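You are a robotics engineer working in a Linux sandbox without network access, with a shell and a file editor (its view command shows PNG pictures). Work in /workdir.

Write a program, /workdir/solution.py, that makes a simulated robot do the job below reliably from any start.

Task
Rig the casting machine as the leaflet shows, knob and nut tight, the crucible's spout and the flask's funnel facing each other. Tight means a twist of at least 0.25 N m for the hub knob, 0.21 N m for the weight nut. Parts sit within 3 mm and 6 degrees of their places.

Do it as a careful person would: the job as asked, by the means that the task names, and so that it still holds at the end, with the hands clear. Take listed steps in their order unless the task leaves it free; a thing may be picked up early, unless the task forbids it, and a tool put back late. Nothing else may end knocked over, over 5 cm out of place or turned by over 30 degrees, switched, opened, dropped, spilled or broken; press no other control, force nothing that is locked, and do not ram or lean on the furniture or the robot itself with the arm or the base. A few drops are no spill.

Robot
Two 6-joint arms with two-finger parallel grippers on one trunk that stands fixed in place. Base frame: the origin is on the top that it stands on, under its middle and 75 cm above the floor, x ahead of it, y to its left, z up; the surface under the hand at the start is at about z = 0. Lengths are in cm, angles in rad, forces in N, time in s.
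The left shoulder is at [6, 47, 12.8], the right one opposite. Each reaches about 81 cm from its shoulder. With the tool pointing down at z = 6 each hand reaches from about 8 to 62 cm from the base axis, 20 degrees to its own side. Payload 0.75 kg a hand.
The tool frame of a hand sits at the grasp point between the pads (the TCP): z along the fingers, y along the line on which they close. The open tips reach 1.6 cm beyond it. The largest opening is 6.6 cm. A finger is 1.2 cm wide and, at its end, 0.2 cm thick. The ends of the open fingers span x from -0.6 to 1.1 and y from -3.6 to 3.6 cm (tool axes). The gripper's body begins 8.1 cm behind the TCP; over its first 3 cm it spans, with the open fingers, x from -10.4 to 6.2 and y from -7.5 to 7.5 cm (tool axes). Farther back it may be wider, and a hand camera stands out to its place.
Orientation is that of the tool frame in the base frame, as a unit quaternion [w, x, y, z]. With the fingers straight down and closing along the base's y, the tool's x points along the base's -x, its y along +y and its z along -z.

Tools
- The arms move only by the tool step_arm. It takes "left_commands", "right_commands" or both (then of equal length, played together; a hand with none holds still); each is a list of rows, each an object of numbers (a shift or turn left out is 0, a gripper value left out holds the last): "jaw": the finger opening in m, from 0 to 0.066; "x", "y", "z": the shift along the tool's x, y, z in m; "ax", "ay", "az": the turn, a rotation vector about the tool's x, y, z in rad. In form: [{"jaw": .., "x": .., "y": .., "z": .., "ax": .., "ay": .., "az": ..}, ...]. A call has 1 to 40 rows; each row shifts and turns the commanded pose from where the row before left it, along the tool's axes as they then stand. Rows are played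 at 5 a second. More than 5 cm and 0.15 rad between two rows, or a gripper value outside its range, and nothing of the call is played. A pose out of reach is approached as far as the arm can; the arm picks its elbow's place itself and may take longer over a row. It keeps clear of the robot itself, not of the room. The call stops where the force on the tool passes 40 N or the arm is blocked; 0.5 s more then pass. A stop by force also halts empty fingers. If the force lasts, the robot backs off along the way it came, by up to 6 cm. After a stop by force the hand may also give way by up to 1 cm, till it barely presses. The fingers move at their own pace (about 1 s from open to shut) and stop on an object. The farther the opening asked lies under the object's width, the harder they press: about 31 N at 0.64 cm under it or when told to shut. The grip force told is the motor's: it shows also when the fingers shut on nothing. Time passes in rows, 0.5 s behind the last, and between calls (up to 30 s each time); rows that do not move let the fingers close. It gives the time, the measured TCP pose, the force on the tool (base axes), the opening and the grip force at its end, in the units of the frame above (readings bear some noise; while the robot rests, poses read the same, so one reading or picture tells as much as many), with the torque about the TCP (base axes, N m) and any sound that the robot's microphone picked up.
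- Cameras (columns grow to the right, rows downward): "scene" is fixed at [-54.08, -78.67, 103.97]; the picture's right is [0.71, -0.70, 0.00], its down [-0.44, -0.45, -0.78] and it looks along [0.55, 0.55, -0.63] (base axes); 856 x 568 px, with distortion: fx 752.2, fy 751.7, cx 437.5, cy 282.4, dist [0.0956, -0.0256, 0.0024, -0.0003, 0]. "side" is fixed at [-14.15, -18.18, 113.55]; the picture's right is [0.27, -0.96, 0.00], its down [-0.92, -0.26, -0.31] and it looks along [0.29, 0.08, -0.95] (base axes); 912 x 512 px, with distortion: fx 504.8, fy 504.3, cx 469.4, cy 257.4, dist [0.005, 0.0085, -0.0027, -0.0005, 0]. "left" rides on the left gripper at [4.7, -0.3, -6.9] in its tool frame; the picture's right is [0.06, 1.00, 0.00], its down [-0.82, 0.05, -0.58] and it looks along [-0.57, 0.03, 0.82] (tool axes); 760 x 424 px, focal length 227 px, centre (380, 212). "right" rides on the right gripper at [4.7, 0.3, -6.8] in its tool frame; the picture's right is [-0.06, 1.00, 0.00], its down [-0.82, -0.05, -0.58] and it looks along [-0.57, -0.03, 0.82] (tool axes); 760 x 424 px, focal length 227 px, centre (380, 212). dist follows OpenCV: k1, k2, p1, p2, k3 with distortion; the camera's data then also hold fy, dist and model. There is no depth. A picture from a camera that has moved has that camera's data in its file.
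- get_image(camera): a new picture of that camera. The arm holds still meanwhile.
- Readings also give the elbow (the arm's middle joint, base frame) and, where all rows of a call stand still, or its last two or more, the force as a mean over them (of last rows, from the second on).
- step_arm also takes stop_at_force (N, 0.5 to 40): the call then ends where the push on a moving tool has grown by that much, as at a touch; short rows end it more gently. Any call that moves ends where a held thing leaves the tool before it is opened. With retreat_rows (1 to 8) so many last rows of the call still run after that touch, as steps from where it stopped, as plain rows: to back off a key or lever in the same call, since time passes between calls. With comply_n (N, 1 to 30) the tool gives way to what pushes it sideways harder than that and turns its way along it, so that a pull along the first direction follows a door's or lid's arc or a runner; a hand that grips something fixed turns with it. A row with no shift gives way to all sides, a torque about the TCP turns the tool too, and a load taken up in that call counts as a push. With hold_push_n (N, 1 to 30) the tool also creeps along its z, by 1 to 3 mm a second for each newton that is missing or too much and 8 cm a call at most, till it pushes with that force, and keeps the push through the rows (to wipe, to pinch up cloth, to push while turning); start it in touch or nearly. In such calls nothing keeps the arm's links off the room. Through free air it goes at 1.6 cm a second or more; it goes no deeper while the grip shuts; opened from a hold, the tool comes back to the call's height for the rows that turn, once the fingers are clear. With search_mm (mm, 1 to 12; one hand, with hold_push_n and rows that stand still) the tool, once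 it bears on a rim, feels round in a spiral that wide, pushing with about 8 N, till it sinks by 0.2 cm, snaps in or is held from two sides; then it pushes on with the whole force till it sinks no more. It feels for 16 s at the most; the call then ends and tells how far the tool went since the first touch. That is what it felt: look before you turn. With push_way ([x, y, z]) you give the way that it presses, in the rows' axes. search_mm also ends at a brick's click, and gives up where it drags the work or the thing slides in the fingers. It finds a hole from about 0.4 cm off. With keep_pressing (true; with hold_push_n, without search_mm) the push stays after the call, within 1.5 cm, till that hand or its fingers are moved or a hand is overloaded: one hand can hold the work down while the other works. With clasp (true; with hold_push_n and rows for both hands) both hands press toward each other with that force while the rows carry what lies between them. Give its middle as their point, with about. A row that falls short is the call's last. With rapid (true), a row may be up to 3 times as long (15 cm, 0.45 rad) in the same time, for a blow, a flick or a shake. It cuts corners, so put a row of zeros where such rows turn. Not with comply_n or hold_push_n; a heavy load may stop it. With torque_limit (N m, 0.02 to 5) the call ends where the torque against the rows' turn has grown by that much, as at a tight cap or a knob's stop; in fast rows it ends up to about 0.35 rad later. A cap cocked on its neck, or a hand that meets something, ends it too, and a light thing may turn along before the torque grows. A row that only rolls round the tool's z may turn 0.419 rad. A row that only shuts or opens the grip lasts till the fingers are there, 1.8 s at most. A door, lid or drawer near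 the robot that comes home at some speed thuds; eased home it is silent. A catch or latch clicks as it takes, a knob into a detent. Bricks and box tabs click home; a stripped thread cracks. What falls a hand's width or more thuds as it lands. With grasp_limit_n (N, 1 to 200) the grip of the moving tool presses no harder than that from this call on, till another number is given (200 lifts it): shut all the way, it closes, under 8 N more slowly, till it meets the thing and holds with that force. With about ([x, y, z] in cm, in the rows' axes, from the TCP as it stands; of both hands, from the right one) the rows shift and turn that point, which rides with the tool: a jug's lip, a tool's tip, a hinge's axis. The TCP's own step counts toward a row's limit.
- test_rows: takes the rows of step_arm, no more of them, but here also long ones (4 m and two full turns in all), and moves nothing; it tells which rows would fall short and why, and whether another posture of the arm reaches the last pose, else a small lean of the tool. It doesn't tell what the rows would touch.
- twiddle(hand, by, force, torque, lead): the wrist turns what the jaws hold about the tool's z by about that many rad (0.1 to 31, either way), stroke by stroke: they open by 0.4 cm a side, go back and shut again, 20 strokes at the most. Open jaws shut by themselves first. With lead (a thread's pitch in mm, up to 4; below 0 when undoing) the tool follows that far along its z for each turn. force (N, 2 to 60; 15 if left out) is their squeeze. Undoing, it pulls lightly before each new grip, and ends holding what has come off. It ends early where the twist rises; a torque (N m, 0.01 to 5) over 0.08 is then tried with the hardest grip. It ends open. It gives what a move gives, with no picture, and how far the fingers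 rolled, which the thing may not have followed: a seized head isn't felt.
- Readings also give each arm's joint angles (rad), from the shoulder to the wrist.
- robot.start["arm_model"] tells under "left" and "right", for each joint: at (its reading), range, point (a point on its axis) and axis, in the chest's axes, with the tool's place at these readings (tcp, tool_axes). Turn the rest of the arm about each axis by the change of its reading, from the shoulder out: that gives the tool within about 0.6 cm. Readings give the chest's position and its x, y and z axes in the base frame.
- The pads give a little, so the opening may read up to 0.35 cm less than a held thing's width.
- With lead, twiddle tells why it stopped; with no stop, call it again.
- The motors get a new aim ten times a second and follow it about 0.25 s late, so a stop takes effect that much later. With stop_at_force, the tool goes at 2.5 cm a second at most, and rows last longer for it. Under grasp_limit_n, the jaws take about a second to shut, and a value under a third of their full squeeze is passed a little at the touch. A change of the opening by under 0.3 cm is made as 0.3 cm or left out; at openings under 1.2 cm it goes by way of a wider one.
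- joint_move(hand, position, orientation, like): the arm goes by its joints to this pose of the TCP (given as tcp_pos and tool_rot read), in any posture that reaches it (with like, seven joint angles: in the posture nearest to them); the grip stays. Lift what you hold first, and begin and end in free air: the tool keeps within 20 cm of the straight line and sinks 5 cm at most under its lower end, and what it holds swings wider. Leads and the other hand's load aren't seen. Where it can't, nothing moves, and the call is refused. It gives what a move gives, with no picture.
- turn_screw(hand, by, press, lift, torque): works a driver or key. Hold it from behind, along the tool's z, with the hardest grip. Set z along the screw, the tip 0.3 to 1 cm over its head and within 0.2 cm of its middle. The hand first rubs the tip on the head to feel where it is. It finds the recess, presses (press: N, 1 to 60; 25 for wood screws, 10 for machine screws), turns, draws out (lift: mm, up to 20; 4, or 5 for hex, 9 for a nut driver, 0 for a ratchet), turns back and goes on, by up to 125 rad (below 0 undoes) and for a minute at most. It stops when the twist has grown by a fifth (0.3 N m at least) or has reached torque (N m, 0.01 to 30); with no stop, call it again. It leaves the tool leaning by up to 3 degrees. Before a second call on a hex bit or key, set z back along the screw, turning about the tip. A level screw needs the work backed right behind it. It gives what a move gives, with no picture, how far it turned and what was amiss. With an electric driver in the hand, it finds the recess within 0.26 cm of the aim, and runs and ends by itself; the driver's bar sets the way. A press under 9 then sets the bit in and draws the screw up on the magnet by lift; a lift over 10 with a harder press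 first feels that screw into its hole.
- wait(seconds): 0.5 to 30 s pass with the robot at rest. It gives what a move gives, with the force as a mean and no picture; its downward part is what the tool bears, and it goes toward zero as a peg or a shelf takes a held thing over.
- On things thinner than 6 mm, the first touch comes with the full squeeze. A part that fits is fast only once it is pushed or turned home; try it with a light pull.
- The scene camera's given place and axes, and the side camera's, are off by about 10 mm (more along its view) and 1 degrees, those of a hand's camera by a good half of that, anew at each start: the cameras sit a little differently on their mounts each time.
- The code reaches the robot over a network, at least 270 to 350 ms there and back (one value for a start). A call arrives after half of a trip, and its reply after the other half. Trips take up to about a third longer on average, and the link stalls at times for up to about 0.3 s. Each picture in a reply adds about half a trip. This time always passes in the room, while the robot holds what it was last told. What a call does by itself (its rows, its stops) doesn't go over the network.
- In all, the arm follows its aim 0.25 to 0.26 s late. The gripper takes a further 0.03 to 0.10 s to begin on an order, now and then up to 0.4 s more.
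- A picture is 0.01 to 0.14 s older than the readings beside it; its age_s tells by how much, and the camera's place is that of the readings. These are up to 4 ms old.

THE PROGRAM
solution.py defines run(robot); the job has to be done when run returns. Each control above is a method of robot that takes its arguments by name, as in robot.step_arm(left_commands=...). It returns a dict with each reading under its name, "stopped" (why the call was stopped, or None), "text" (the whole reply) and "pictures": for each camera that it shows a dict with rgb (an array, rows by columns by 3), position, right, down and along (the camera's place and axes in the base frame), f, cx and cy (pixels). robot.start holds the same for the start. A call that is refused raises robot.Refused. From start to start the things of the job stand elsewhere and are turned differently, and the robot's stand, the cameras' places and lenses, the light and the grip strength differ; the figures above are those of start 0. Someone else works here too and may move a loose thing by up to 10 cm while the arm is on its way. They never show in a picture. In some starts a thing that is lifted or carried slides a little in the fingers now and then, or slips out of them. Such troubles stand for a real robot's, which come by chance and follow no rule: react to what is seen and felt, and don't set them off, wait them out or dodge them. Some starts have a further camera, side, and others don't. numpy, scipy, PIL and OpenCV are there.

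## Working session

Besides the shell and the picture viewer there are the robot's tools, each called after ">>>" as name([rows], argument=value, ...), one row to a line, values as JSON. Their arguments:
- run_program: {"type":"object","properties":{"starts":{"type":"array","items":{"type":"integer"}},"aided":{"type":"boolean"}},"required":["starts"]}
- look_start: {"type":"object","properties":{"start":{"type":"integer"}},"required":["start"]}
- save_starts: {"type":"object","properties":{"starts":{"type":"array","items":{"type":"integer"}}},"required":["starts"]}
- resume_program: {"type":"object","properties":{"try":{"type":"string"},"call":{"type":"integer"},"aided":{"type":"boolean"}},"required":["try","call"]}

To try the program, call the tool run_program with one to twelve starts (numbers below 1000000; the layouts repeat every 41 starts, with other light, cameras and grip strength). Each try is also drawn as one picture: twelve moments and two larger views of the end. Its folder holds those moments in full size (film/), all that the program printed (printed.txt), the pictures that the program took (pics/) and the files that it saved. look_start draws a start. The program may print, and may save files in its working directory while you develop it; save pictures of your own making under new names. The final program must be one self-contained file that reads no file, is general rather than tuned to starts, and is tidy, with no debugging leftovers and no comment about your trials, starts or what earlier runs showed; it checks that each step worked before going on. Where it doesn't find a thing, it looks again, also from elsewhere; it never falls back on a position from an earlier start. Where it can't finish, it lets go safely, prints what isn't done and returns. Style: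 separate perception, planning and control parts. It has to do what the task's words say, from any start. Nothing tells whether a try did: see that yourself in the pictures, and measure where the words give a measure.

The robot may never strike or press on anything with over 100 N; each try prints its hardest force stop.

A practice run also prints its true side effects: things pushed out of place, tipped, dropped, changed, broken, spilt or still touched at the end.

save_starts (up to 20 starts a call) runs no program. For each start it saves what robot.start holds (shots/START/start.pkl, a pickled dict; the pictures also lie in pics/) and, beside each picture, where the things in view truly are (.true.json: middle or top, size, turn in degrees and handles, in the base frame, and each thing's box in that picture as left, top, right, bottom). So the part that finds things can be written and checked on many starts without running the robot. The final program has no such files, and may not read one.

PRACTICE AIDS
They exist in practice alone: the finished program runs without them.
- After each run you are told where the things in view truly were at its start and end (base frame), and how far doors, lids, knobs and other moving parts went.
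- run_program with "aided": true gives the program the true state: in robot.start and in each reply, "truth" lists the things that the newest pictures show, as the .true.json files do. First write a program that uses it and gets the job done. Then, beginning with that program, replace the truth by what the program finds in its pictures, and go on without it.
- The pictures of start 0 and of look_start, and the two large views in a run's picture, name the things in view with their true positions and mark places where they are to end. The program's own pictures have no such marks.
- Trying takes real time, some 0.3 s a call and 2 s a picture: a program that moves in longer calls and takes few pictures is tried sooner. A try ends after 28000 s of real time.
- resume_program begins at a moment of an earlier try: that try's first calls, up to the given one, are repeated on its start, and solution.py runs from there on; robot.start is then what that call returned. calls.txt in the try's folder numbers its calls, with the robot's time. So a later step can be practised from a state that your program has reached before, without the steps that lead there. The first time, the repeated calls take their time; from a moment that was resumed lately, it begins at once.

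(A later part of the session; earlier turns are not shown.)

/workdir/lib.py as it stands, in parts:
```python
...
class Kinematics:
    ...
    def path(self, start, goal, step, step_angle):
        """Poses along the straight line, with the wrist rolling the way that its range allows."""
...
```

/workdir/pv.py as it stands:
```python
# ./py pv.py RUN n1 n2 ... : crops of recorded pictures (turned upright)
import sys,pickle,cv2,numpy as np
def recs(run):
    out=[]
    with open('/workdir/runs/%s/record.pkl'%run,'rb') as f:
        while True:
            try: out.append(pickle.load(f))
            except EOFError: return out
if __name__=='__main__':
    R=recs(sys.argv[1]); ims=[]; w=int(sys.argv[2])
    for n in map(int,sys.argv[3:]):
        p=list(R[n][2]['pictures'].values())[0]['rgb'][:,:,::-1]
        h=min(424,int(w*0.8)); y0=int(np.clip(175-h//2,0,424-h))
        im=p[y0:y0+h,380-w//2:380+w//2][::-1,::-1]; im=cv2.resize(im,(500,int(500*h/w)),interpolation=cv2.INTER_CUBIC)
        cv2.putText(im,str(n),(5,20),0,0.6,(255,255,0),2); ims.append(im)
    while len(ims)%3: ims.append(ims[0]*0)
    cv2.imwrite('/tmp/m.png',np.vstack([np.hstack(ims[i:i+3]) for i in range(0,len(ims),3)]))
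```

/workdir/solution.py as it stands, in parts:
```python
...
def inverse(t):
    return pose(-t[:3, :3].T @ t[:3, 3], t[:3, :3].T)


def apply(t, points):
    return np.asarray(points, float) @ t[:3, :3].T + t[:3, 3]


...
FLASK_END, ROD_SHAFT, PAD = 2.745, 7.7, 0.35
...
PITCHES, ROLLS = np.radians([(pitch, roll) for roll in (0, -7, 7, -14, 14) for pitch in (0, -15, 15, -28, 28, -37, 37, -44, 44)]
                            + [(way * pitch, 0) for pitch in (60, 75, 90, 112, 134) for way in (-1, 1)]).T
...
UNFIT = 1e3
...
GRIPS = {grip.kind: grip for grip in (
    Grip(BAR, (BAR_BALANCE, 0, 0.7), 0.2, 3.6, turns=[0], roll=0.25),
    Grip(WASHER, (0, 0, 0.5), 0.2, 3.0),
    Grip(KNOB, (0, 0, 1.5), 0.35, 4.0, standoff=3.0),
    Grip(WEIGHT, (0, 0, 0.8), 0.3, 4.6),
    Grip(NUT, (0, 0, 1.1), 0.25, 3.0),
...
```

```bash
cd /workdir && cat src/c_models.py src/e_scene.py src/g_track.py
```

```text
# ======================================================================================
# What the things look like
#
# Each body's origin is the middle of its underside. The machine's x axis runs from the
# spindle toward the flask, and every part's x axis lies that way once it is mounted.
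# ======================================================================================

HUB_TOP, SPINDLE_TOP = 6.2, 9.6
SOCKET, SOCKET_TOP = np.array([5.19, -3.65]), 3.55
BAR_THICKNESS, BAR_BALANCE, DRIVE_PIN = 1.2, 3.0, -2.5
STUD, STUD_TOP = -11.5, 6.8
CARRIAGE_AT, CRADLE_AT, PLATE_AT, PIN_SPREAD = 7.2, 14.2, 17.3, 1.4
PIN_HOLES = [pose([x, 0, 0]) for x in (-PIN_SPREAD, PIN_SPREAD)]
CARD_SLOPE, CARD_HEIGHT = 3.0, 27.0
FLASK_END, ROD_SHAFT, PAD = 2.745, 7.7, 0.35
THREAD = 0.15 / (2 * np.pi)
ALONG_X = turn(Y * np.pi / 2)


def base_shape():
    s = Shape(0.2)
    s.lathe([(7.6, 0), (7.6, 0.58)], rims=(0, 1))
    s.lathe([(5.04, 0.58), (4.86, 4.0), (4.5, 4.7), (3.8, 5.0)], limbs=(0,))
    s.lathe([(3.18, 5.0), (3.18, HUB_TOP - 0.13), (3.05, HUB_TOP)], rims=(1,))
    s.lathe([(0.49, HUB_TOP), (0.49, SPINDLE_TOP - 0.1), (0.39, SPINDLE_TOP)], rims=(2,), limbs=(0,))
    s.lathe([(0.27, HUB_TOP), (0.27, 7.0)], pose([DRIVE_PIN, 0, 0]), rims=(0,), limbs=(0,))
    socket = pose([*SOCKET, 0])
    s.lathe([(0.9, 0.58), (0.9, SOCKET_TOP)], socket, rims=(1,), limbs=(0,), hollows=[s.bore(0.475, 1, SOCKET_TOP, socket)])
    s.circle(0.475, SOCKET_TOP, socket)
    for angle in np.radians([-90, -135, 135, 45]):
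        s.circle(0.42, 0.78, pose([6.5 * np.cos(angle), 6.5 * np.sin(angle), 0]))
    return s


def bar_shape():
    s, t, drive = Shape(0.2), BAR_THICKNESS, pose([DRIVE_PIN, 0, 0])
    _, top = s.block((-14.2, -1.81, 0), (PLATE_AT + 0.5, 1.81, t), [s.bore(0.51, 0, t), s.bore(0.31, 0, t, drive)])
    for i in (0, 2, 3):
        s.line(top[i], top[(i + 1) % 4])
    s.circle(0.51, t)
    s.circle(0.31, t, drive)
    bottom, top = s.block((PLATE_AT - 0.03, -2.68, t), (PLATE_AT + 0.48, 2.68, 7.37))
    s.loop(top)
    for a, b in zip(bottom, top):
        s.line(a, b)
    s.lathe([(0.39, t), (0.39, STUD_TOP - 0.08), (0.31, STUD_TOP)], pose([STUD, 0, 0]), rims=(0, 2), limbs=(0,))
    for x in np.add.outer([CARRIAGE_AT, CRADLE_AT], [-PIN_SPREAD, PIN_SPREAD]).flat:
        s.lathe([(0.285, t), (0.285, t + 0.8)], pose([x, 0, 0]), rims=(0,), limbs=(0,))
    return s


def ring_shape(profile, hole, rims, limbs=(0,)):
    s, height = Shape(), profile[-1][1]
    s.lathe(profile, rims=rims, limbs=limbs, hollows=[s.bore(hole, 0, height)])
    s.circle(hole, height)
    return s


def with_boss(s, radius, height, hole):
    s.lathe([(radius, 0), (radius, height)], rims=(0,), limbs=(0,), hollows=[s.bore(hole, 0, height)])
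    s.circle(hole, 0)
    return s


def washer_shape():
    return ring_shape([(1.49, 0), (1.49, 0.78), (1.47, 0.8)], 0.57, rims=(2,), limbs=())


def weight_shape():
    return ring_shape([(2.28, 0.05), (2.28, 1.3), (2.24, 1.38)], 0.49, rims=(0, 2))


def knob_shape():
    disc = ring_shape([(1.87, 0.7), (2.0, 0.85), (2.0, 2.05), (1.86, 2.2)], 0.68, rims=(0, 1, 2, 3), limbs=(1,))
    return with_boss(disc, 1.05, 0.7, 0.55)


def nut_shape():
    return with_boss(ring_shape([(1.48, 0.52), (1.48, 1.55), (1.45, 1.6)], 0.44, rims=(0, 2)), 0.88, 0.52, 0.44)


def with_pin_holes(s):
    for hole in PIN_HOLES:
        s.circle(0.35, 0.9, hole)
    return s


def carriage_shape():
    s = with_pin_holes(Shape())
    s.box_edges(*s.block((-2.4, -2.4, 0), (2.4, 2.4, 0.9), [s.bore(0.35, 0, 0.9, hole) for hole in PIN_HOLES]))
    s.lathe([(2.22, 0.9), (2.22, 1.77), (2.19, 1.8)], rims=(1,), limbs=(0,), hollows=[s.bore(1.8, 0.9, 1.8)])
    s.circle(1.8, 1.8)
    return s


def cradle_shape():
    s = with_pin_holes(Shape())
    s.block((-2.4, -2.6, 0), (2.4, 2.6, 0.9), [s.bore(0.35, 0, 0.9, hole) for hole in PIN_HOLES])
    section = np.array([(-2.6, 0), (-2.6, 2.7), (-0.82, 0.9), (0.82, 0.9), (2.6, 2.7), (2.6, 0)])
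    for way in (-1, 1):
        s.solid(np.array([(x, way * y, z) for x in (-2.4, 2.4) for y, z in ((0.82, 0.9), (2.6, 0.9), (2.6, 2.7))]))
    s.box_edges(np.c_[np.full(6, -2.4), section], np.c_[np.full(6, 2.4), section])
    return s


def flask_shape():
    s = Shape()
    s.lathe([(2.49, -FLASK_END), (2.49, FLASK_END)], pose(rotation=ALONG_X), rims=(0, 1), limbs=(0,))
    return s


def with_spout(s):
    s.lathe([(0.69, 2.3), (0.69, 3.82)], pose([0, 0, 2.82], ALONG_X), rims=(1,), limbs=(0,))
    return s


def crucible_shape():
    s = Shape()
    well = [s.turned([(1.28, 0.68), (2.04, 3.71)], outer=True)]
    s.lathe([(1.57, 0), (1.9, 2.5)], rims=(0,), limbs=(0,), hollows=well)
    s.lathe([(1.9, 2.5), (2.43, 3.67), (2.35, 3.7)], rims=(1,), hollows=well)
    s.circle(2.03, 3.7)
    s.circle(1.28, 0.68)
    return with_spout(s)


def rod_shape():
    s = Shape()
    s.lathe([(0.7, ROD_SHAFT), (0.7, 9.82), (0.55, 10)], rims=(0, 1), limbs=(0,))
    s.lathe([(0.4, 0.1), (0.4, ROD_SHAFT)], rims=(0,), limbs=(0,))
    s.lathe([(0.3, 0), (0.4, 0.1)])
    return s


def finger_edges(gap):
    """The fingers' sharp outline, in the tool's frame."""
    s = Shape()
    for way in (-1, 1):
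        front, back, outer, heel, shin = ([x, way * (gap / 2 + y), z] for x, y, z in (
            (0.865, 0, 1.6), (-0.105, 0, 1.6), (0.865, 0.13, 1.6), (-2.66, 0.72, -5.4), (1.78, 2.225, -3.0)))
        s.line(front, back)
        s.line(back, heel)
        s.line(outer, shin)
    return s


@functools.lru_cache(maxsize=8)
def finger_solids(gap):
    """The fingers, a little enlarged, as far as they block the hand camera's view."""
    blade = [(0.95, -0.06, 1.68), (-0.19, -0.06, 1.68), (0.95, 0.2, 1.68), (-0.19, 0.2, 1.68),
             (-2.76, 0.62, -5.4), (2.3, 0.5, -5.4), (2.4, 3.4, -5.4), (-2.76, 3.4, -5.4)]
    root = [(x, y, z) for y in (0.55, 3.4) for x, z in ((0.4, -3), (1.9, -3.2), (2.5, -3.8), (2.8, -4.6), (2.8, -9),
                                                        (-2.8, -9), (-2.8, -5.5))]
    s = Shape()
    for way in (-1, 1):
        for corners in (blade, root):
            s.solid((np.array(corners) + [0, gap / 2, 0]) * [1, way, 1])
    return s


def finger_sweep(width, gap):
    """The room that the fingers take as they open from width to gap."""
    s = Shape()
    for way in (-1, 1):
        s.solid(np.array([(x, way * y, z) for back, front, thick, z in ((-0.15, 0.92, 0.2, 1.6), (-1.85, 1.9, 2.3, -3))
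                          for x in (back, front) for y in (width / 2, gap / 2 + thick)]))
        s.block((-3.3, way * (width / 2), -8), (2.7, way * (gap / 2 + 2.5), -3))
    return s


def hand_shape():
    """The gripper behind its fingers: rail, camera, the bracket opposite to it, and wrist."""
    s = Shape()
    s.block((-3, -7.5, -11), (2.8, 7.5, -7.9))
    s.block((2, -1.3, -10), (6.5, 1.3, -6.8))
    s.solid(np.array([(x, y, z) for x, z in ((-2, -7.9), (-10.6, -9.8), (-10.6, -16), (-2, -16)) for y in (-3, 3)]))
    s.block((-3.5, -3.5, -24), (3.5, 3.5, -11))
    return s


HAND = hand_shape()
SEEN, BARE, WOOD, RED, GREEN, BLUE, YELLOW, GREY, PALE, DARK = 1 << np.arange(10, dtype=np.uint16)


class Kind:
    """A sort of thing.

    colour is the flag that most of it shows, patch the length and width that it covers at the height
    level when it stands on the table, period the turn about its z after which it looks the same, and
    steepest the tilt up to which it is sought. If only a small feature tells how it is turned, telltale
    is that feature's shape and the number of turns at which to try it.
    """

    def __init__(self, name, shape, colour, patch, level, period=2 * np.pi, steepest=4.0, count=1, telltale=None):
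        self.name, self.shape, self.colour, self.patch, self.level = name, shape, colour, patch, level
        self.period, self.steepest, self.count, self.telltale = period, steepest, count, telltale
        self.core = shape.hulls[0].mean(axis=0)


BASE = Kind("base", base_shape(), GREEN, (13, 13), 0.6)
BAR = Kind("casting arm", bar_shape(), GREY, (30, 3.5), 1.5, steepest=0)
WASHER = Kind("washer", washer_shape(), PALE, (2.6, 2.6), 1.2, period=0, steepest=1.6)
KNOB = Kind("hub knob", knob_shape(), DARK, (3.6, 3.6), 2.0, period=0)
WEIGHT = Kind("weight", weight_shape(), RED, (4, 4), 1.4, period=0, steepest=1.6, count=3)
NUT = Kind("weight nut", nut_shape(), YELLOW, (2.6, 2.6), 1.6, period=0)
CARRIAGE = Kind("carriage", carriage_shape(), BLUE, (4.6, 4.6), 1.2, period=np.pi, telltale=(with_pin_holes(Shape()), 2))
CRADLE = Kind("cradle", cradle_shape(), DARK, (4.8, 4.8), 1.4, period=np.pi)
FLASK = Kind("flask", flask_shape(), GREY, (5, 5), 2.8, period=np.pi, steepest=1.6)
CRUCIBLE = Kind("crucible", crucible_shape(), GREY, (4.2, 4.2), 3.0, telltale=(with_spout(Shape()), 24))
ROD = Kind("stop rod", rod_shape(), YELLOW, (1.4, 1.4), 9.8, period=0, steepest=1.6)
PARTS = BAR, WEIGHT, CARRIAGE, ROD, NUT, CRUCIBLE, CRADLE, KNOB, FLASK, WASHER


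class Thing:
    """One body in the room: its pose, and what is expected of that pose."""

    def __init__(self, kind, where):
        self.kind, self.shape, self.pose = kind, kind.shape, where
        lean = 0.3 if tilt(where) > 0.005 else 0.005
        self.ends_known = kind is not FLASK
        self.expected, self.sigma = where, np.array([3, 3, 3, lean, lean, 0.3])

    @property
    def body(self):
        return self.shape, self.pose

    @property
    def core(self):
        return apply(self.pose, self.kind.core)

    @property
    def middle(self):
        return apply(self.pose, self.shape.ball[0])

    def may_show_in(self, view):
        depth, radius = view.depth(self.middle), self.shape.ball[1]
        return (depth > -radius / 2 and np.linalg.norm(self.middle - view.camera[:3, 3]) < 45 + radius
                and view.inside(view.pixel(self.middle), -view.f * radius / max(depth, 1)))

    def expect(self, *sigma):
        self.expected, self.sigma = self.pose, np.array(sigma, float)

    def prior(self):
        return self.sigma, difference(self.expected, self.pose)

    def nudge(self, change):
        self.pose = nudged(self.pose, change)


def slid_along(view, shape, fit, others):
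    """A fit of a long thing, or a clearly better one that has it lie elsewhere along its own length."""
    guess = slide([view], shape, fit.pose, lattice((11, 0.3, 0.3), 0.15, fit.pose[:3, :3]), others)[0]
    other = fit_edges([view], shape, guess, [0.3] * 3 + [0.05] * 3, others, (5, 3, 2))
    return other if other.support > fit.support + 0.08 and evidence(other) > evidence(fit) else fit


def fit_loose(scene, thing, shot, reach):
    """Fits a thing that is known to within reach, and notes its pose if it is still there."""
    others = scene.bodies(but=[thing], near=thing.middle)
    lean = 0.1 if 0.02 < tilt(thing.pose) and abs(thing.pose[2, 2]) > 0.15 else 0.01
    guess = slide([shot], thing.shape, thing.pose, lattice((reach, reach, reach / 2), reach / 8), others)[0]
    fit = fit_edges([shot], thing.shape, guess, [reach / 2, reach / 2, reach / 4, lean, lean, 0.1], others, (5, 3, 2),
                    prior=thing.pose, about=thing.core)
    judge_colour([shot], thing.kind, fit, others)
    D("  loose", thing.kind.name, "sup %.2f cov %.2f n %d" % (fit.support, fit.cover, fit.count), mmdeg(difference(fit.pose, thing.pose)))
    if fit.support < 0.45 or fit.cover < 0.4 or fit.count < 30:
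        return False
    if thing.kind is BAR and slid_along(shot, thing.shape, fit, others) is not fit:
        return False
    if np.linalg.norm(difference(find_turn([shot], thing.kind, fit.pose, others), fit.pose)) > 0.25:
        return False
    thing.pose = fit.pose
    return True


def fit_held(scene, thing, shot, holds, known):
    """A held thing's pose in the tool's frame; it was at one of holds, but may have slid or swung between the pads.

    known tells whether that hold was itself found in a picture.
    """
    view, shape, pinch = shot.from_tool(), thing.shape, np.array([PAD, 0, 1.0])
    others = [(body, inverse(shot.tool) @ where) for body, where in scene.bodies([thing], near=shot.tool[:3, 3])]
    sigma, reaches = ([0.03] * 3 + [0.01] * 3, (3, 2)) if known else ([0.15, 0.08, 0.1, 0.02, 0.05, 0.03], (7, 4, 2))
    steady = max((fit_edges([view], shape, hold, sigma, others, reaches, about=pinch) for hold in holds), key=evidence)
    swings = [pose(pinch, turn(angle * Y)) @ pose(-pinch) @ holds[-1] for angle in np.arange(-0.6, 0.61, 0.1)]
    trials = [slide([view], shape, guess, lattice((1.2, 0.1, 1.2), 0.08), others, min(steady.count / 2, 60)) for guess in swings]
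    moved = max((fit_edges([view], shape, guess, [0.3, 0.05, 0.3, 0.02, 0.2, 0.03], others, (4, 3, 2), about=pinch)
                 for guess, _ in sorted(trials, key=lambda trial: -trial[1])[:3]), key=evidence)
    D("  held sup %.2f n %d" % (steady.support, steady.count), mmdeg(difference(steady.pose, holds[0])), "moved %.2f n %d" % (moved.support, moved.count), mmdeg(difference(moved.pose, holds[0])))
    doubt = 0.08 + 0.1 * min(np.linalg.norm(difference(moved.pose, steady.pose)[:3]) / 0.3, 1)
    fit = moved if evidence(moved) > evidence(steady) + doubt * steady.count + 3 else steady
    return slid_along(view, shape, fit, others) if thing.kind is BAR and fit.support < 0.7 else fit


def fit_machine(scene, shot, shaky=False):
    """Moves the machine to where this shot shows its base and arm, or else its other parts; tells whether it does.

    shaky tells that the casting arm may have moved on the hub; once the knob clamps it, it lies flat there.
    """
    machine, bar, believed = [scene.base, *scene.mounted.values()], scene.mounted.get(STEPS[0]), shot.camera
    if any(step.twist for step in scene.mounted):
        bar.pose, shaky = STEPS[0].target(scene.base.pose, heading((inverse(scene.base.pose) @ bar.pose)[:3, 0])), False
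    shot.sigma = np.array([0.2] * 3 + [0.005] * 3)
    for frame in (machine[:2], machine):
        for thing in frame:
            shift, lean = (1e-3, 1e-4) if thing is scene.base else (0.07, 0.025) if shaky and thing is bar else (0.01, 0.002)
            thing.expect(*[shift] * 3, *[lean] * 3)
        others = [thing for thing in scene.things if thing not in frame and thing.may_show_in(shot)]
        matches = adjust([shot], frame, [], (9, 5, 3, 2), others)
        count = max(sum(match.count for _, match in matches), 60)
        support = sum(match.support(thing.pose) * match.count for thing, match in matches) / count
        change, shot.camera = believed @ inverse(shot.camera), believed
        D("  machine %.2f" % support, [(m.count, round(m.support(t.pose), 2)) for t, m in matches], mmdeg(difference(change @ machine[0].pose, machine[0].pose)), mmdeg(difference(bar.pose, bar.expected)) if bar else "")
        if support > 0.4:
            for thing in machine:
                thing.pose = change @ thing.pose
            return True
    return False


def fit_mounted(scene, thing, shots, place):
    """Fits a part that was let go at or over its place; tells whether it shows there.

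    The parts on the spindle stand out little from what is under them, and cannot fall off, so a faint outline will do.
    """
    others = scene.bodies(but=[thing], near=thing.middle)
    guesses = [place, thing.pose, slide(shots, thing.shape, place, lattice((0.4, 0.4, 2), 0.08) + [0, 0, 1.5], others)[0],
               slide(shots, thing.shape, shifted(place, (thing.pose - place)[:3, 3]), lattice(1.0, 0.1), others)[0]]
    fits = [fit_edges(shots, thing.shape, guess, [0.15, 0.15, 0.15, 0.05, 0.05, 0.05], others, (5, 3, 2)) for guess in guesses]
    fit = max(fits, key=lambda found: found.support + 0.04 * (found is fits[0]))
    judge_colour(shots, thing.kind, fit, others)
    D("  mounted", thing.kind.name, "cov %.2f" % fit.cover, [("%.2f" % f.support, f.count, mmdeg(difference(f.pose, place))) for f in fits])
    captive = thing.kind in (BAR, WASHER, KNOB) and np.linalg.norm((fit.pose - place)[:3, 3]) < 0.3
    if fit.support < (0.28 if captive else 0.47) or fit.cover < 0.3:
        return False
    thing.pose = find_turn(shots, CRUCIBLE, fit.pose, others) if thing.kind is CRUCIBLE else fit.pose
    return True


def find_funnel(scene, flask, shot):
    """Turns the flask's pose so that its funnel is at -x, if the shot shows either end; the other end is plain."""
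    way = np.sign((shot.camera[:3, 3] - flask.core) @ flask.pose[:3, 0])
    spots = lattice((0, 1.9, 1.9), 0.15)
    spots = spots[np.linalg.norm(spots, axis=1) < 1.9]
    points = apply(flask.pose, spots + way * FLASK_END * X)
    shown = shot.inside(shot.pixel(points)) & ~shot.hidden(points, scene.bodies(but=[flask]))
    if shown.mean() < 0.7 or way * unit(shot.camera[:3, 3] - points.mean(axis=0)) @ flask.pose[:3, 0] < 0.35:
        return
    light, ramp = np.log(shot.light(shot.pixel(points[shown])[None])[0].mean(axis=1) + 0.005), spots[shown] + X
    roughness = np.std(light - ramp @ np.linalg.lstsq(ramp, light, rcond=None)[0])
    D("  funnel", way, "%.3f" % roughness, shown.mean())
    if not 0.1 < roughness < 0.15:
        flask.pose, flask.ends_known = flask.pose @ pose(rotation=turn(np.pi * Z * ((roughness > 0.15) == (way > 0)))), True
```

```bash
cd /workdir && sed -n 788,806p runs/042_start123/calls.txt | cut -c1-200; ./py - <<'E'
import sys; sys.path.insert(0,'/workdir')
from pv import recs
R=recs('042_start123')
for n in range(790,806):
    r=R[n]; print(n, r[0], list(r[2].get('pictures',{}).keys()), r[2].get('right_tcp_pos'), r[2].get('right_finger_gap'), r[2].get('right_contact_force'), [ (t['name'],t.get('middle'),t.get('turn')) for t in r[2].get('truth',[]) if 'cradle' in t.get('name','')])
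E
```

```text
788 1867.4 s step_arm
789 1869.1 s step_arm
790 1871.6 s step_arm
791 1872.0 s get_image
792 1878.7 s step_arm
793 1879.1 s get_image
794 1882.6 s step_arm
795 1883.0 s get_image
796 1887.0 s step_arm
797 1889.3 s step_arm
798 1890.7 s step_arm
799 1892.2 s step_arm
800 1894.5 s step_arm
801 1897.0 s step_arm
802 1899.6 s step_arm
803 1900.0 s get_image
804 1904.5 s step_arm
805 1904.9 s get_image
806 1907.7 s step_arm
790 step_arm [] [37.62, -0.55, 13.79] 6.04 [-2.1, -3.3, -1.3] [('flask cradle', None, None)]
791 get_image ['right'] None None None [('flask cradle', None, None)]
792 step_arm [] [6.66, -16.28, 7.9] 6.45 [-0.5, 0.5, 0.7] [('flask cradle', None, None)]
793 get_image ['right'] None None None [('flask cradle', None, None)]
794 step_arm [] [4.33, -13.99, 4.27] 6.45 [0.4, -1.0, 1.1] [('flask cradle', None, None)]
795 get_image ['right'] None None None [('flask cradle', None, None)]
796 step_arm [] [2.98, -12.21, 2.03] 6.43 [-0.8, -0.5, 1.0] [('flask cradle', None, None)]
797 step_arm [] [3.02, -12.13, 2.02] 0.0 [0.5, 0.6, 0.4] [('flask cradle', None, None)]
798 step_arm [] [2.98, -12.23, 1.97] 0.0 [1.0, 0.1, -0.7] [('flask cradle', None, None)]
799 step_arm [] [2.97, -12.43, 1.83] 0.0 [0.8, 1.3, -0.1] [('flask cradle', None, None)]
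800 step_arm [] [2.94, -12.46, 1.8] 6.45 [1.0, 0.2, 0.0] [('flask cradle', None, None)]
801 step_arm [] [5.09, -15.1, 5.02] 6.45 [0.5, 0.6, -1.1] [('flask cradle', None, None)]
802 step_arm [] [7.29, -14.96, 8.9] 6.45 [-0.3, -0.4, -1.4] [('flask cradle', None, None)]
803 get_image ['right'] None None None [('flask cradle', None, None)]
804 step_arm [] [6.38, -11.54, 11.72] 6.45 [-0.6, -1.2, 0.1] [('flask cradle', None, None)]
805 get_image ['right'] None None None [('flask cradle', None, None)]
```

```bash
cd /workdir && ./py - <<'E'
import sys; sys.path.insert(0,'/workdir')
from pv import recs
import cv2, numpy as np
R=recs('042_start123')
for n in (793,795,796,797,798,803):
    r=R[n]; print(n, [t for t in r[2].get('truth',[]) if 'cradle' in t.get('name','')])
    print(r[2]['text'][:600])
ims=[list(R[n][2]['pictures'].values())[0]['rgb'][::-1,::-1,::-1] for n in (793,795,803,805)]
cv2.imwrite('/tmp/m.png',np.vstack([np.hstack(ims[:2]),np.hstack(ims[2:])]))
E
```

```text
793 [{'name': 'flask cradle', 'centre': [2.3, -12.3, 1.4], 'size': [4.8, 5.2, 2.7], 'yaw': -60.0, 'tilt': 0, 'foot_top_z': [0.0, 2.7]}]
taken
795 [{'name': 'flask cradle', 'centre': [2.3, -12.3, 1.4], 'size': [4.8, 5.2, 2.7], 'yaw': -60.0, 'tilt': 0, 'foot_top_z': [0.0, 2.7]}]
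taken
796 [{'name': 'flask cradle', 'centre': [0.8, -9.2, 1.4], 'size': [4.8, 5.2, 2.7], 'yaw': -63.0, 'tilt': 0, 'foot_top_z': [0.0, 2.7]}]
clock: 1887.0
left_tcp_pos: [28.43, 45.02, 30.19]
left_tool_rot: [0.02, 0.016, 1.0, -0.005]
left_contact_force: [0.1, 0.4, -0.1]
left_mean force: [0.14, -0.09, 0.07]
left_ft_torque: [-0.01, -0.01, 0.0]
left_finger_gap: 6.58
left_finger_force: 0.1
left_joint angles: [0.08, -0.436, 0.0, 1.749, 0.007, 1.789, 0.051]
left_elbow: [-1.29, 47.61, 42.5]
right_tcp_pos: [2.98, -12.21, 2.03]
right_tool_rot: [-0.34, 0.383, 0.847, 0.145]
right_contact_force: [-0.8, -0.5, 1.0]
right_mean force: [1.09, -3.66, 9.2]
right_ft_torque: [0.05, 0.03, 0.02]
right_finger_gap: 6.43
right_finger_force: 0.0
right_joint a
797 [{'name': 'flask cradle', 'centre': [-1.1, -9.3, 1.4], 'size': [4.8, 5.2, 2.7], 'yaw': -81.0, 'tilt': 0, 'foot_top_z': [0.0, 2.7]}]
clock: 1889.3
left_tcp_pos: [28.43, 45.02, 30.19]
left_tool_rot: [0.02, 0.016, 1.0, -0.005]
left_contact_force: [0.7, -0.4, 0.3]
left_mean force: [0.06, -0.15, 0.08]
left_ft_torque: [-0.02, 0.02, 0.01]
left_finger_gap: 6.58
left_finger_force: 0.1
left_joint angles: [0.08, -0.436, 0.0, 1.749, 0.007, 1.789, 0.051]
left_elbow: [-1.29, 47.61, 42.5]
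right_tcp_pos: [3.02, -12.13, 2.02]
right_tool_rot: [-0.341, 0.386, 0.845, 0.146]
right_contact_force: [0.5, 0.6, 0.4]
right_mean force: [0.54, -0.04, 0.88]
right_ft_torque: [0.0, 0.01, -0.01]
right_finger_gap: 0.0
right_finger_force: 24.1
right_joint a
798 [{'name': 'flask cradle', 'centre': [-1.1, -9.3, 1.4], 'size': [4.8, 5.2, 2.7], 'yaw': -81.0, 'tilt': 0, 'foot_top_z': [0.0, 2.7]}]
clock: 1890.7
left_tcp_pos: [28.43, 45.02, 30.19]
left_tool_rot: [0.02, 0.016, 1.0, -0.005]
left_contact_force: [-0.7, -0.6, -0.7]
left_mean force: [0.23, 0.29, -0.17]
left_ft_torque: [-0.01, 0.01, 0.02]
left_finger_gap: 6.58
left_finger_force: 0.0
left_joint angles: [0.08, -0.436, 0.0, 1.749, 0.007, 1.789, 0.051]
left_elbow: [-1.29, 47.61, 42.5]
right_tcp_pos: [2.98, -12.23, 1.97]
right_tool_rot: [-0.341, 0.389, 0.844, 0.144]
right_contact_force: [1.0, 0.1, -0.7]
right_mean force: [0.22, 0.78, 0.34]
right_ft_torque: [0.01, 0.0, 0.06]
right_finger_gap: 0.0
right_finger_force: 23.8
right_joint 
803 [{'name': 'flask cradle', 'centre': [-1.1, -9.3, 1.4], 'size': [4.8, 5.2, 2.7], 'yaw': -81.0, 'tilt': 0, 'foot_top_z': [0.0, 2.7]}]
taken
```

View /tmp/m.png

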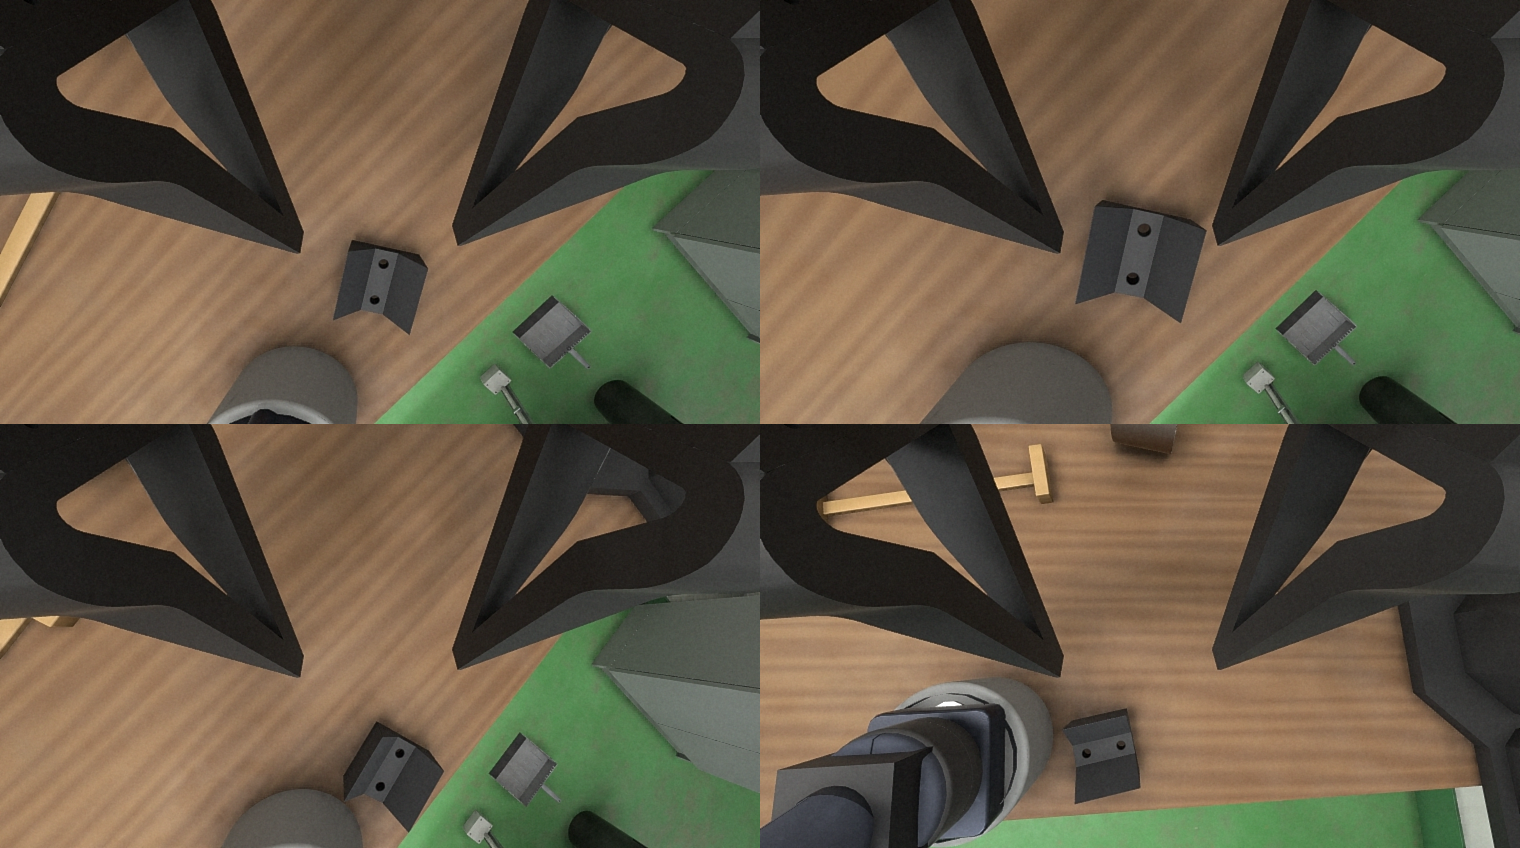

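```bash
cd /workdir && cat src/b1_shape.py | sed -n 1,143p; cat > /tmp/c.py <<'E'
import sys; sys.path.insert(0,'/workdir')
from solution import *
np.set_printoptions(linewidth=200,precision=2,suppress=True)
for kind,g in GRIPS.items():
    out={}
    for i,j in zip(*np.nonzero(g.costs<UNFIT)):
        p=apply(inverse(g.poses[i,j]),kind.shape.skin)
        w=(abs(p[:,0]-PAD)<0.7+0.29*(1.6-p[:,2]))&(p[:,2]<1.8)
        lo,hi=p[w,1].min(),p[w,1].max()
        out[i,j]=(g.opening/2-max(hi,-lo),(g.opening-hi+lo)/2)
    bad={k:v for k,v in out.items() if v[0]<0.4 and k[1]<12}
    print(kind.name,g.opening,len(out),len(bad),len(kind.shape.skin))
    for (i,j),v in sorted(bad.items()):
        if PITCHES[i]>=0 and j<3: print('   pitch %d roll %d turn %d: %.2f %.2f'%(np.degrees(PITCHES[i]),np.degrees(ROLLS[i]),j,*v))
E
./py /tmp/c.py
```

```text
class Shape:
    """A rigid body: convex solids with hollows, and the edges that a camera may see of it."""

    SIDES = 24

    def __init__(self, spacing=0.1):
        self.spacing = spacing
        self.solids, self.hulls, self.cones = [], [], []
        self.points, self.tangents = np.zeros((0, 3)), np.zeros((0, 3))

    def line(self, a, b):
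        a, b = np.array(a, float), np.array(b, float)
        count = max(2, int(round(np.linalg.norm(b - a) / self.spacing)))
        self.add_edge(a + np.outer((np.arange(count) + 0.5) / count, b - a), np.tile(unit(b - a), (count, 1)))

    def loop(self, corners):
        for a, b in zip(corners, np.roll(corners, -1, axis=0)):
            self.line(a, b)

    def box_edges(self, near, far):
        self.loop(near)
        self.loop(far)
        for a, b in zip(near, far):
            self.line(a, b)

    def circle(self, radius, z, frame=np.eye(4)):
        count = max(16, int(2 * np.pi * radius / self.spacing))
        a = np.arange(count) * 2 * np.pi / count
        self.add_edge(apply(frame, np.c_[radius * np.cos(a), radius * np.sin(a), np.full(count, z)]),
                      np.c_[-np.sin(a), np.cos(a), np.zeros(count)] @ frame[:3, :3].T)

    def add_edge(self, points, tangents):
        self.points, self.tangents = np.vstack([self.points, points]), np.vstack([self.tangents, tangents])

    def turned(self, profile, frame=np.eye(4), outer=False):
        """The corners of a polyhedron that stands for a turned profile of (radius, z)."""
        a = np.arange(self.SIDES) * 2 * np.pi / self.SIDES
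        grow = 1 / np.cos(np.pi / self.SIDES) if outer else 1
        return apply(frame, np.vstack([np.c_[grow * r * np.cos(a), grow * r * np.sin(a), np.full(a.size, z)]
                                       for r, z in profile]))

    def lathe(self, profile, frame=np.eye(4), rims=(), limbs=(), hollows=()):
        """A turned solid; rims and limbs number the profile's corners and sides that show as edges."""
        self.solid(self.turned(profile, frame), hollows)
        for i in rims:
            self.circle(*profile[i], frame)
        self.cones += [(frame, profile[i], profile[i + 1]) for i in limbs]

    def bore(self, radius, z0, z1, frame=np.eye(4)):
        return self.turned([(radius, z0 - 0.01), (radius, z1 + 0.01)], frame, outer=True)

    def block(self, low, high, hollows=()):
        """A box; gives its bottom corners and its top corners."""
        foot = np.array([[low[0], low[1]], [high[0], low[1]], [high[0], high[1]], [low[0], high[1]]], float)
        bottom, top = np.c_[foot, np.full(4, low[2])], np.c_[foot, np.full(4, high[2])]
        self.solid(np.vstack([bottom, top]), hollows)
        return bottom, top

    def solid(self, corners, hollows=()):
        middle = (corners.min(axis=0) + corners.max(axis=0)) / 2
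        radius = np.linalg.norm(corners - middle, axis=1).max()
        self.solids.append((middle, radius, self.faces(corners), [self.faces(h) for h in hollows]))
        self.hulls.append(corners)

    @staticmethod
    def faces(corners):
        return np.unique(ConvexHull(corners).equations.round(5), axis=0).astype(np.float32)

    def ball(self):
        """The middle and the radius of a ball around the whole body."""
        corners = np.vstack(self.hulls + [self.points])
        middle = (corners.min(axis=0) + corners.max(axis=0)) / 2
        return middle, np.linalg.norm(corners - middle, axis=1).max()

    def skin(self):
        """Points all over the outside of the solids, about 0.4 cm apart."""
        points = []
        for corners in self.hulls:
            for a, b, c in corners[ConvexHull(corners).simplices]:
                count = int(max(np.linalg.norm(b - a), np.linalg.norm(c - a), np.linalg.norm(c - b)) / 0.3) + 1
                u, v = np.array(np.triu_indices(count + 1)) / count
                points.append(a + np.outer(u, b - a) + np.outer(1 - v, c - a))
        points = np.vstack(points)
        return points[np.unique(np.round(points / 0.4), axis=0, return_index=True)[1]]

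    def clearance(self, poses, points):
        """For each of an array of poses, how far the body stays from the points and from the table."""
        gaps = np.full(len(poses), 5.0)
        for (middle, radius, faces, _), corners in zip(self.solids, self.hulls):
            gaps = np.minimum(gaps, (poses[:, 2, :3] @ corners.T).min(axis=1) + poses[:, 2, 3])
            for i, near in enumerate(points.query_ball_point(poses[:, :3, :3] @ middle + poses[:, :3, 3], radius + 2)):
                if near:
                    local = (points.data[near] - poses[i, :3, 3]) @ poses[i, :3, :3]
                    gaps[i] = min(gaps[i], (local @ faces[:, :3].T + faces[:, 3]).max(axis=1).min())
        return gaps

    def lowest(self, rotation):
        """The height of the lowest point over the origin when the body is so turned."""
        return min((corners @ rotation[2]).min() for corners in self.hulls)

    def edges(self, eye):
        """Points on the edges and on the limbs as seen from eye, with their directions."""
        points, tangents = [self.points], [self.tangents]
        for frame, (r0, z0), (r1, z1) in self.cones:
            e = apply(inverse(frame), eye)
            ratio = (r0 + (r1 - r0) * (e[2] - z0) / (z1 - z0)) / max(np.hypot(e[0], e[1]), 1e-6)
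            if abs(ratio) < 1:
                count = max(2, int(abs(z1 - z0) / self.spacing))
                for a in heading(e) + np.array([-1, 1]) * np.arccos(ratio):
                    p, q = apply(frame, [[r * np.cos(a), r * np.sin(a), z] for r, z in ((r0, z0), (r1, z1))])
                    points.append(p + np.outer((np.arange(count) + 0.5) / count, q - p))
                    tangents.append(np.tile(unit(q - p), (count, 1)))
        return np.vstack(points), np.vstack(tangents)

    def hides(self, eye, points, least=0.04):
        """Which of the points this body hides from eye (all in the body's own frame)."""
        rays = (points - eye).astype(np.float32)
        length = np.linalg.norm(rays, axis=1)
        hidden = np.zeros(len(points), bool)
        for middle, radius, faces, hollows in self.solids:
            to = middle - eye
            along = np.clip(rays @ to / length, 0, length)
            near = np.flatnonzero(~hidden & (to @ to - 2 * along * (rays @ to) / length + along ** 2 < radius ** 2))
            if near.size:
                enter, leave = self.span(faces, eye, rays[near], 0.0, 1.0)
                inside = np.maximum(leave - enter, 0)
                for hollow in hollows:
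                    a, b = self.span(hollow, eye, rays[near], enter, leave)
                    inside -= np.maximum(b - a, 0)
                hidden[near] = inside * length[near] > least
        return hidden

    @staticmethod
    def span(faces, eye, rays, enter, leave):
        rate = rays @ faces[:, :3].T
        rate[np.abs(rate) < 1e-9] = 1e-9
        at = -(faces[:, :3] @ eye.astype(np.float32) + faces[:, 3]) / rate
        return (np.maximum(np.where(rate < 0, at, -np.inf).max(axis=1), enter),
                np.minimum(np.where(rate > 0, at, np.inf).min(axis=1), leave))
casting arm 4.8 53 0 2757
washer 4.2 456 0 154
hub knob 5.2 456 0 375
weight 5.8 456 0 306
weight nut 4.2 456 0 211
carriage 6.0 228 76 539
   pitch 0 roll 0 turn 1: 0.35 0.35
   pitch 14 roll 0 turn 1: 0.28 0.32
   pitch 28 roll 0 turn 1: 0.21 0.28
   pitch 37 roll 0 turn 1: 0.21 0.28
   pitch 44 roll 0 turn 1: 0.06 0.28
   pitch 59 roll 0 turn 1: 0.06 0.21
   pitch 75 roll 0 turn 1: 0.06 0.21
   pitch 90 roll 0 turn 1: 0.06 0.25
   pitch 112 roll 0 turn 1: 0.06 0.21
   pitch 134 roll 0 turn 1: 0.06 0.21
cradle 6.4 330 127 704
   pitch 0 roll 0 turn 1: 0.21 0.24
   pitch 14 roll 0 turn 1: 0.07 0.17
   pitch 28 roll 0 turn 1: 0.07 0.17
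   pitch 37 roll 0 turn 1: 0.07 0.17
   pitch 44 roll 0 turn 1: 0.07 0.17
   pitch 0 roll -7 turn 1: 0.25 0.25
   pitch 14 roll -7 turn 1: 0.22 0.30
   pitch 28 roll -7 turn 1: 0.20 0.29
   pitch 37 roll -7 turn 1: 0.20 0.29
   pitch 44 roll -7 turn 1: 0.20 0.29
   pitch 0 roll 7 turn 1: 0.24 0.25
   pitch 14 roll 7 turn 1: 0.24 0.28
   pitch 28 roll 7 turn 1: -0.04 0.14
   pitch 37 roll 7 turn 1: -0.04 0.14
   pitch 44 roll 7 turn 1: -0.04 0.14
   pitch 0 roll -14 turn 0: 0.38 0.45
   pitch 0 roll -14 turn 1: 0.20 0.26
   pitch 14 roll -14 turn 0: 0.38 0.45
   pitch 14 roll -14 turn 1: 0.17 0.24
   pitch 28 roll -14 turn 0: 0.38 0.45
   pitch 28 roll -14 turn 1: 0.13 0.22
   pitch 37 roll -14 turn 0: 0.29 0.41
   pitch 37 roll -14 turn 1: 0.11 0.21
   pitch 44 roll -14 turn 0: 0.29 0.35
   pitch 44 roll -14 turn 1: -0.01 0.16
   pitch 0 roll 14 turn 1: 0.11 0.18
   pitch 14 roll 14 turn 0: 0.34 0.43
   pitch 14 roll 14 turn 1: 0.20 0.20
   pitch 28 roll 14 turn 0: 0.34 0.43
   pitch 28 roll 14 turn 1: 0.14 0.17
   pitch 37 roll 14 turn 0: 0.34 0.43
   pitch 37 roll 14 turn 1: -0.11 0.02
   pitch 44 roll 14 turn 0: 0.34 0.38
   pitch 44 roll 14 turn 1: -0.11 0.00
   pitch 59 roll 0 turn 1: 0.07 0.24
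   pitch 75 roll 0 turn 1: 0.07 0.24
   pitch 90 roll 0 turn 1: 0.07 0.24
   pitch 112 roll 0 turn 1: 0.07 0.21
   pitch 134 roll 0 turn 1: 0.07 0.21
flask 6.2 110 0 914
crucible 6.05 518 10 637
stop rod 2.5999999999999996 456 0 275
```

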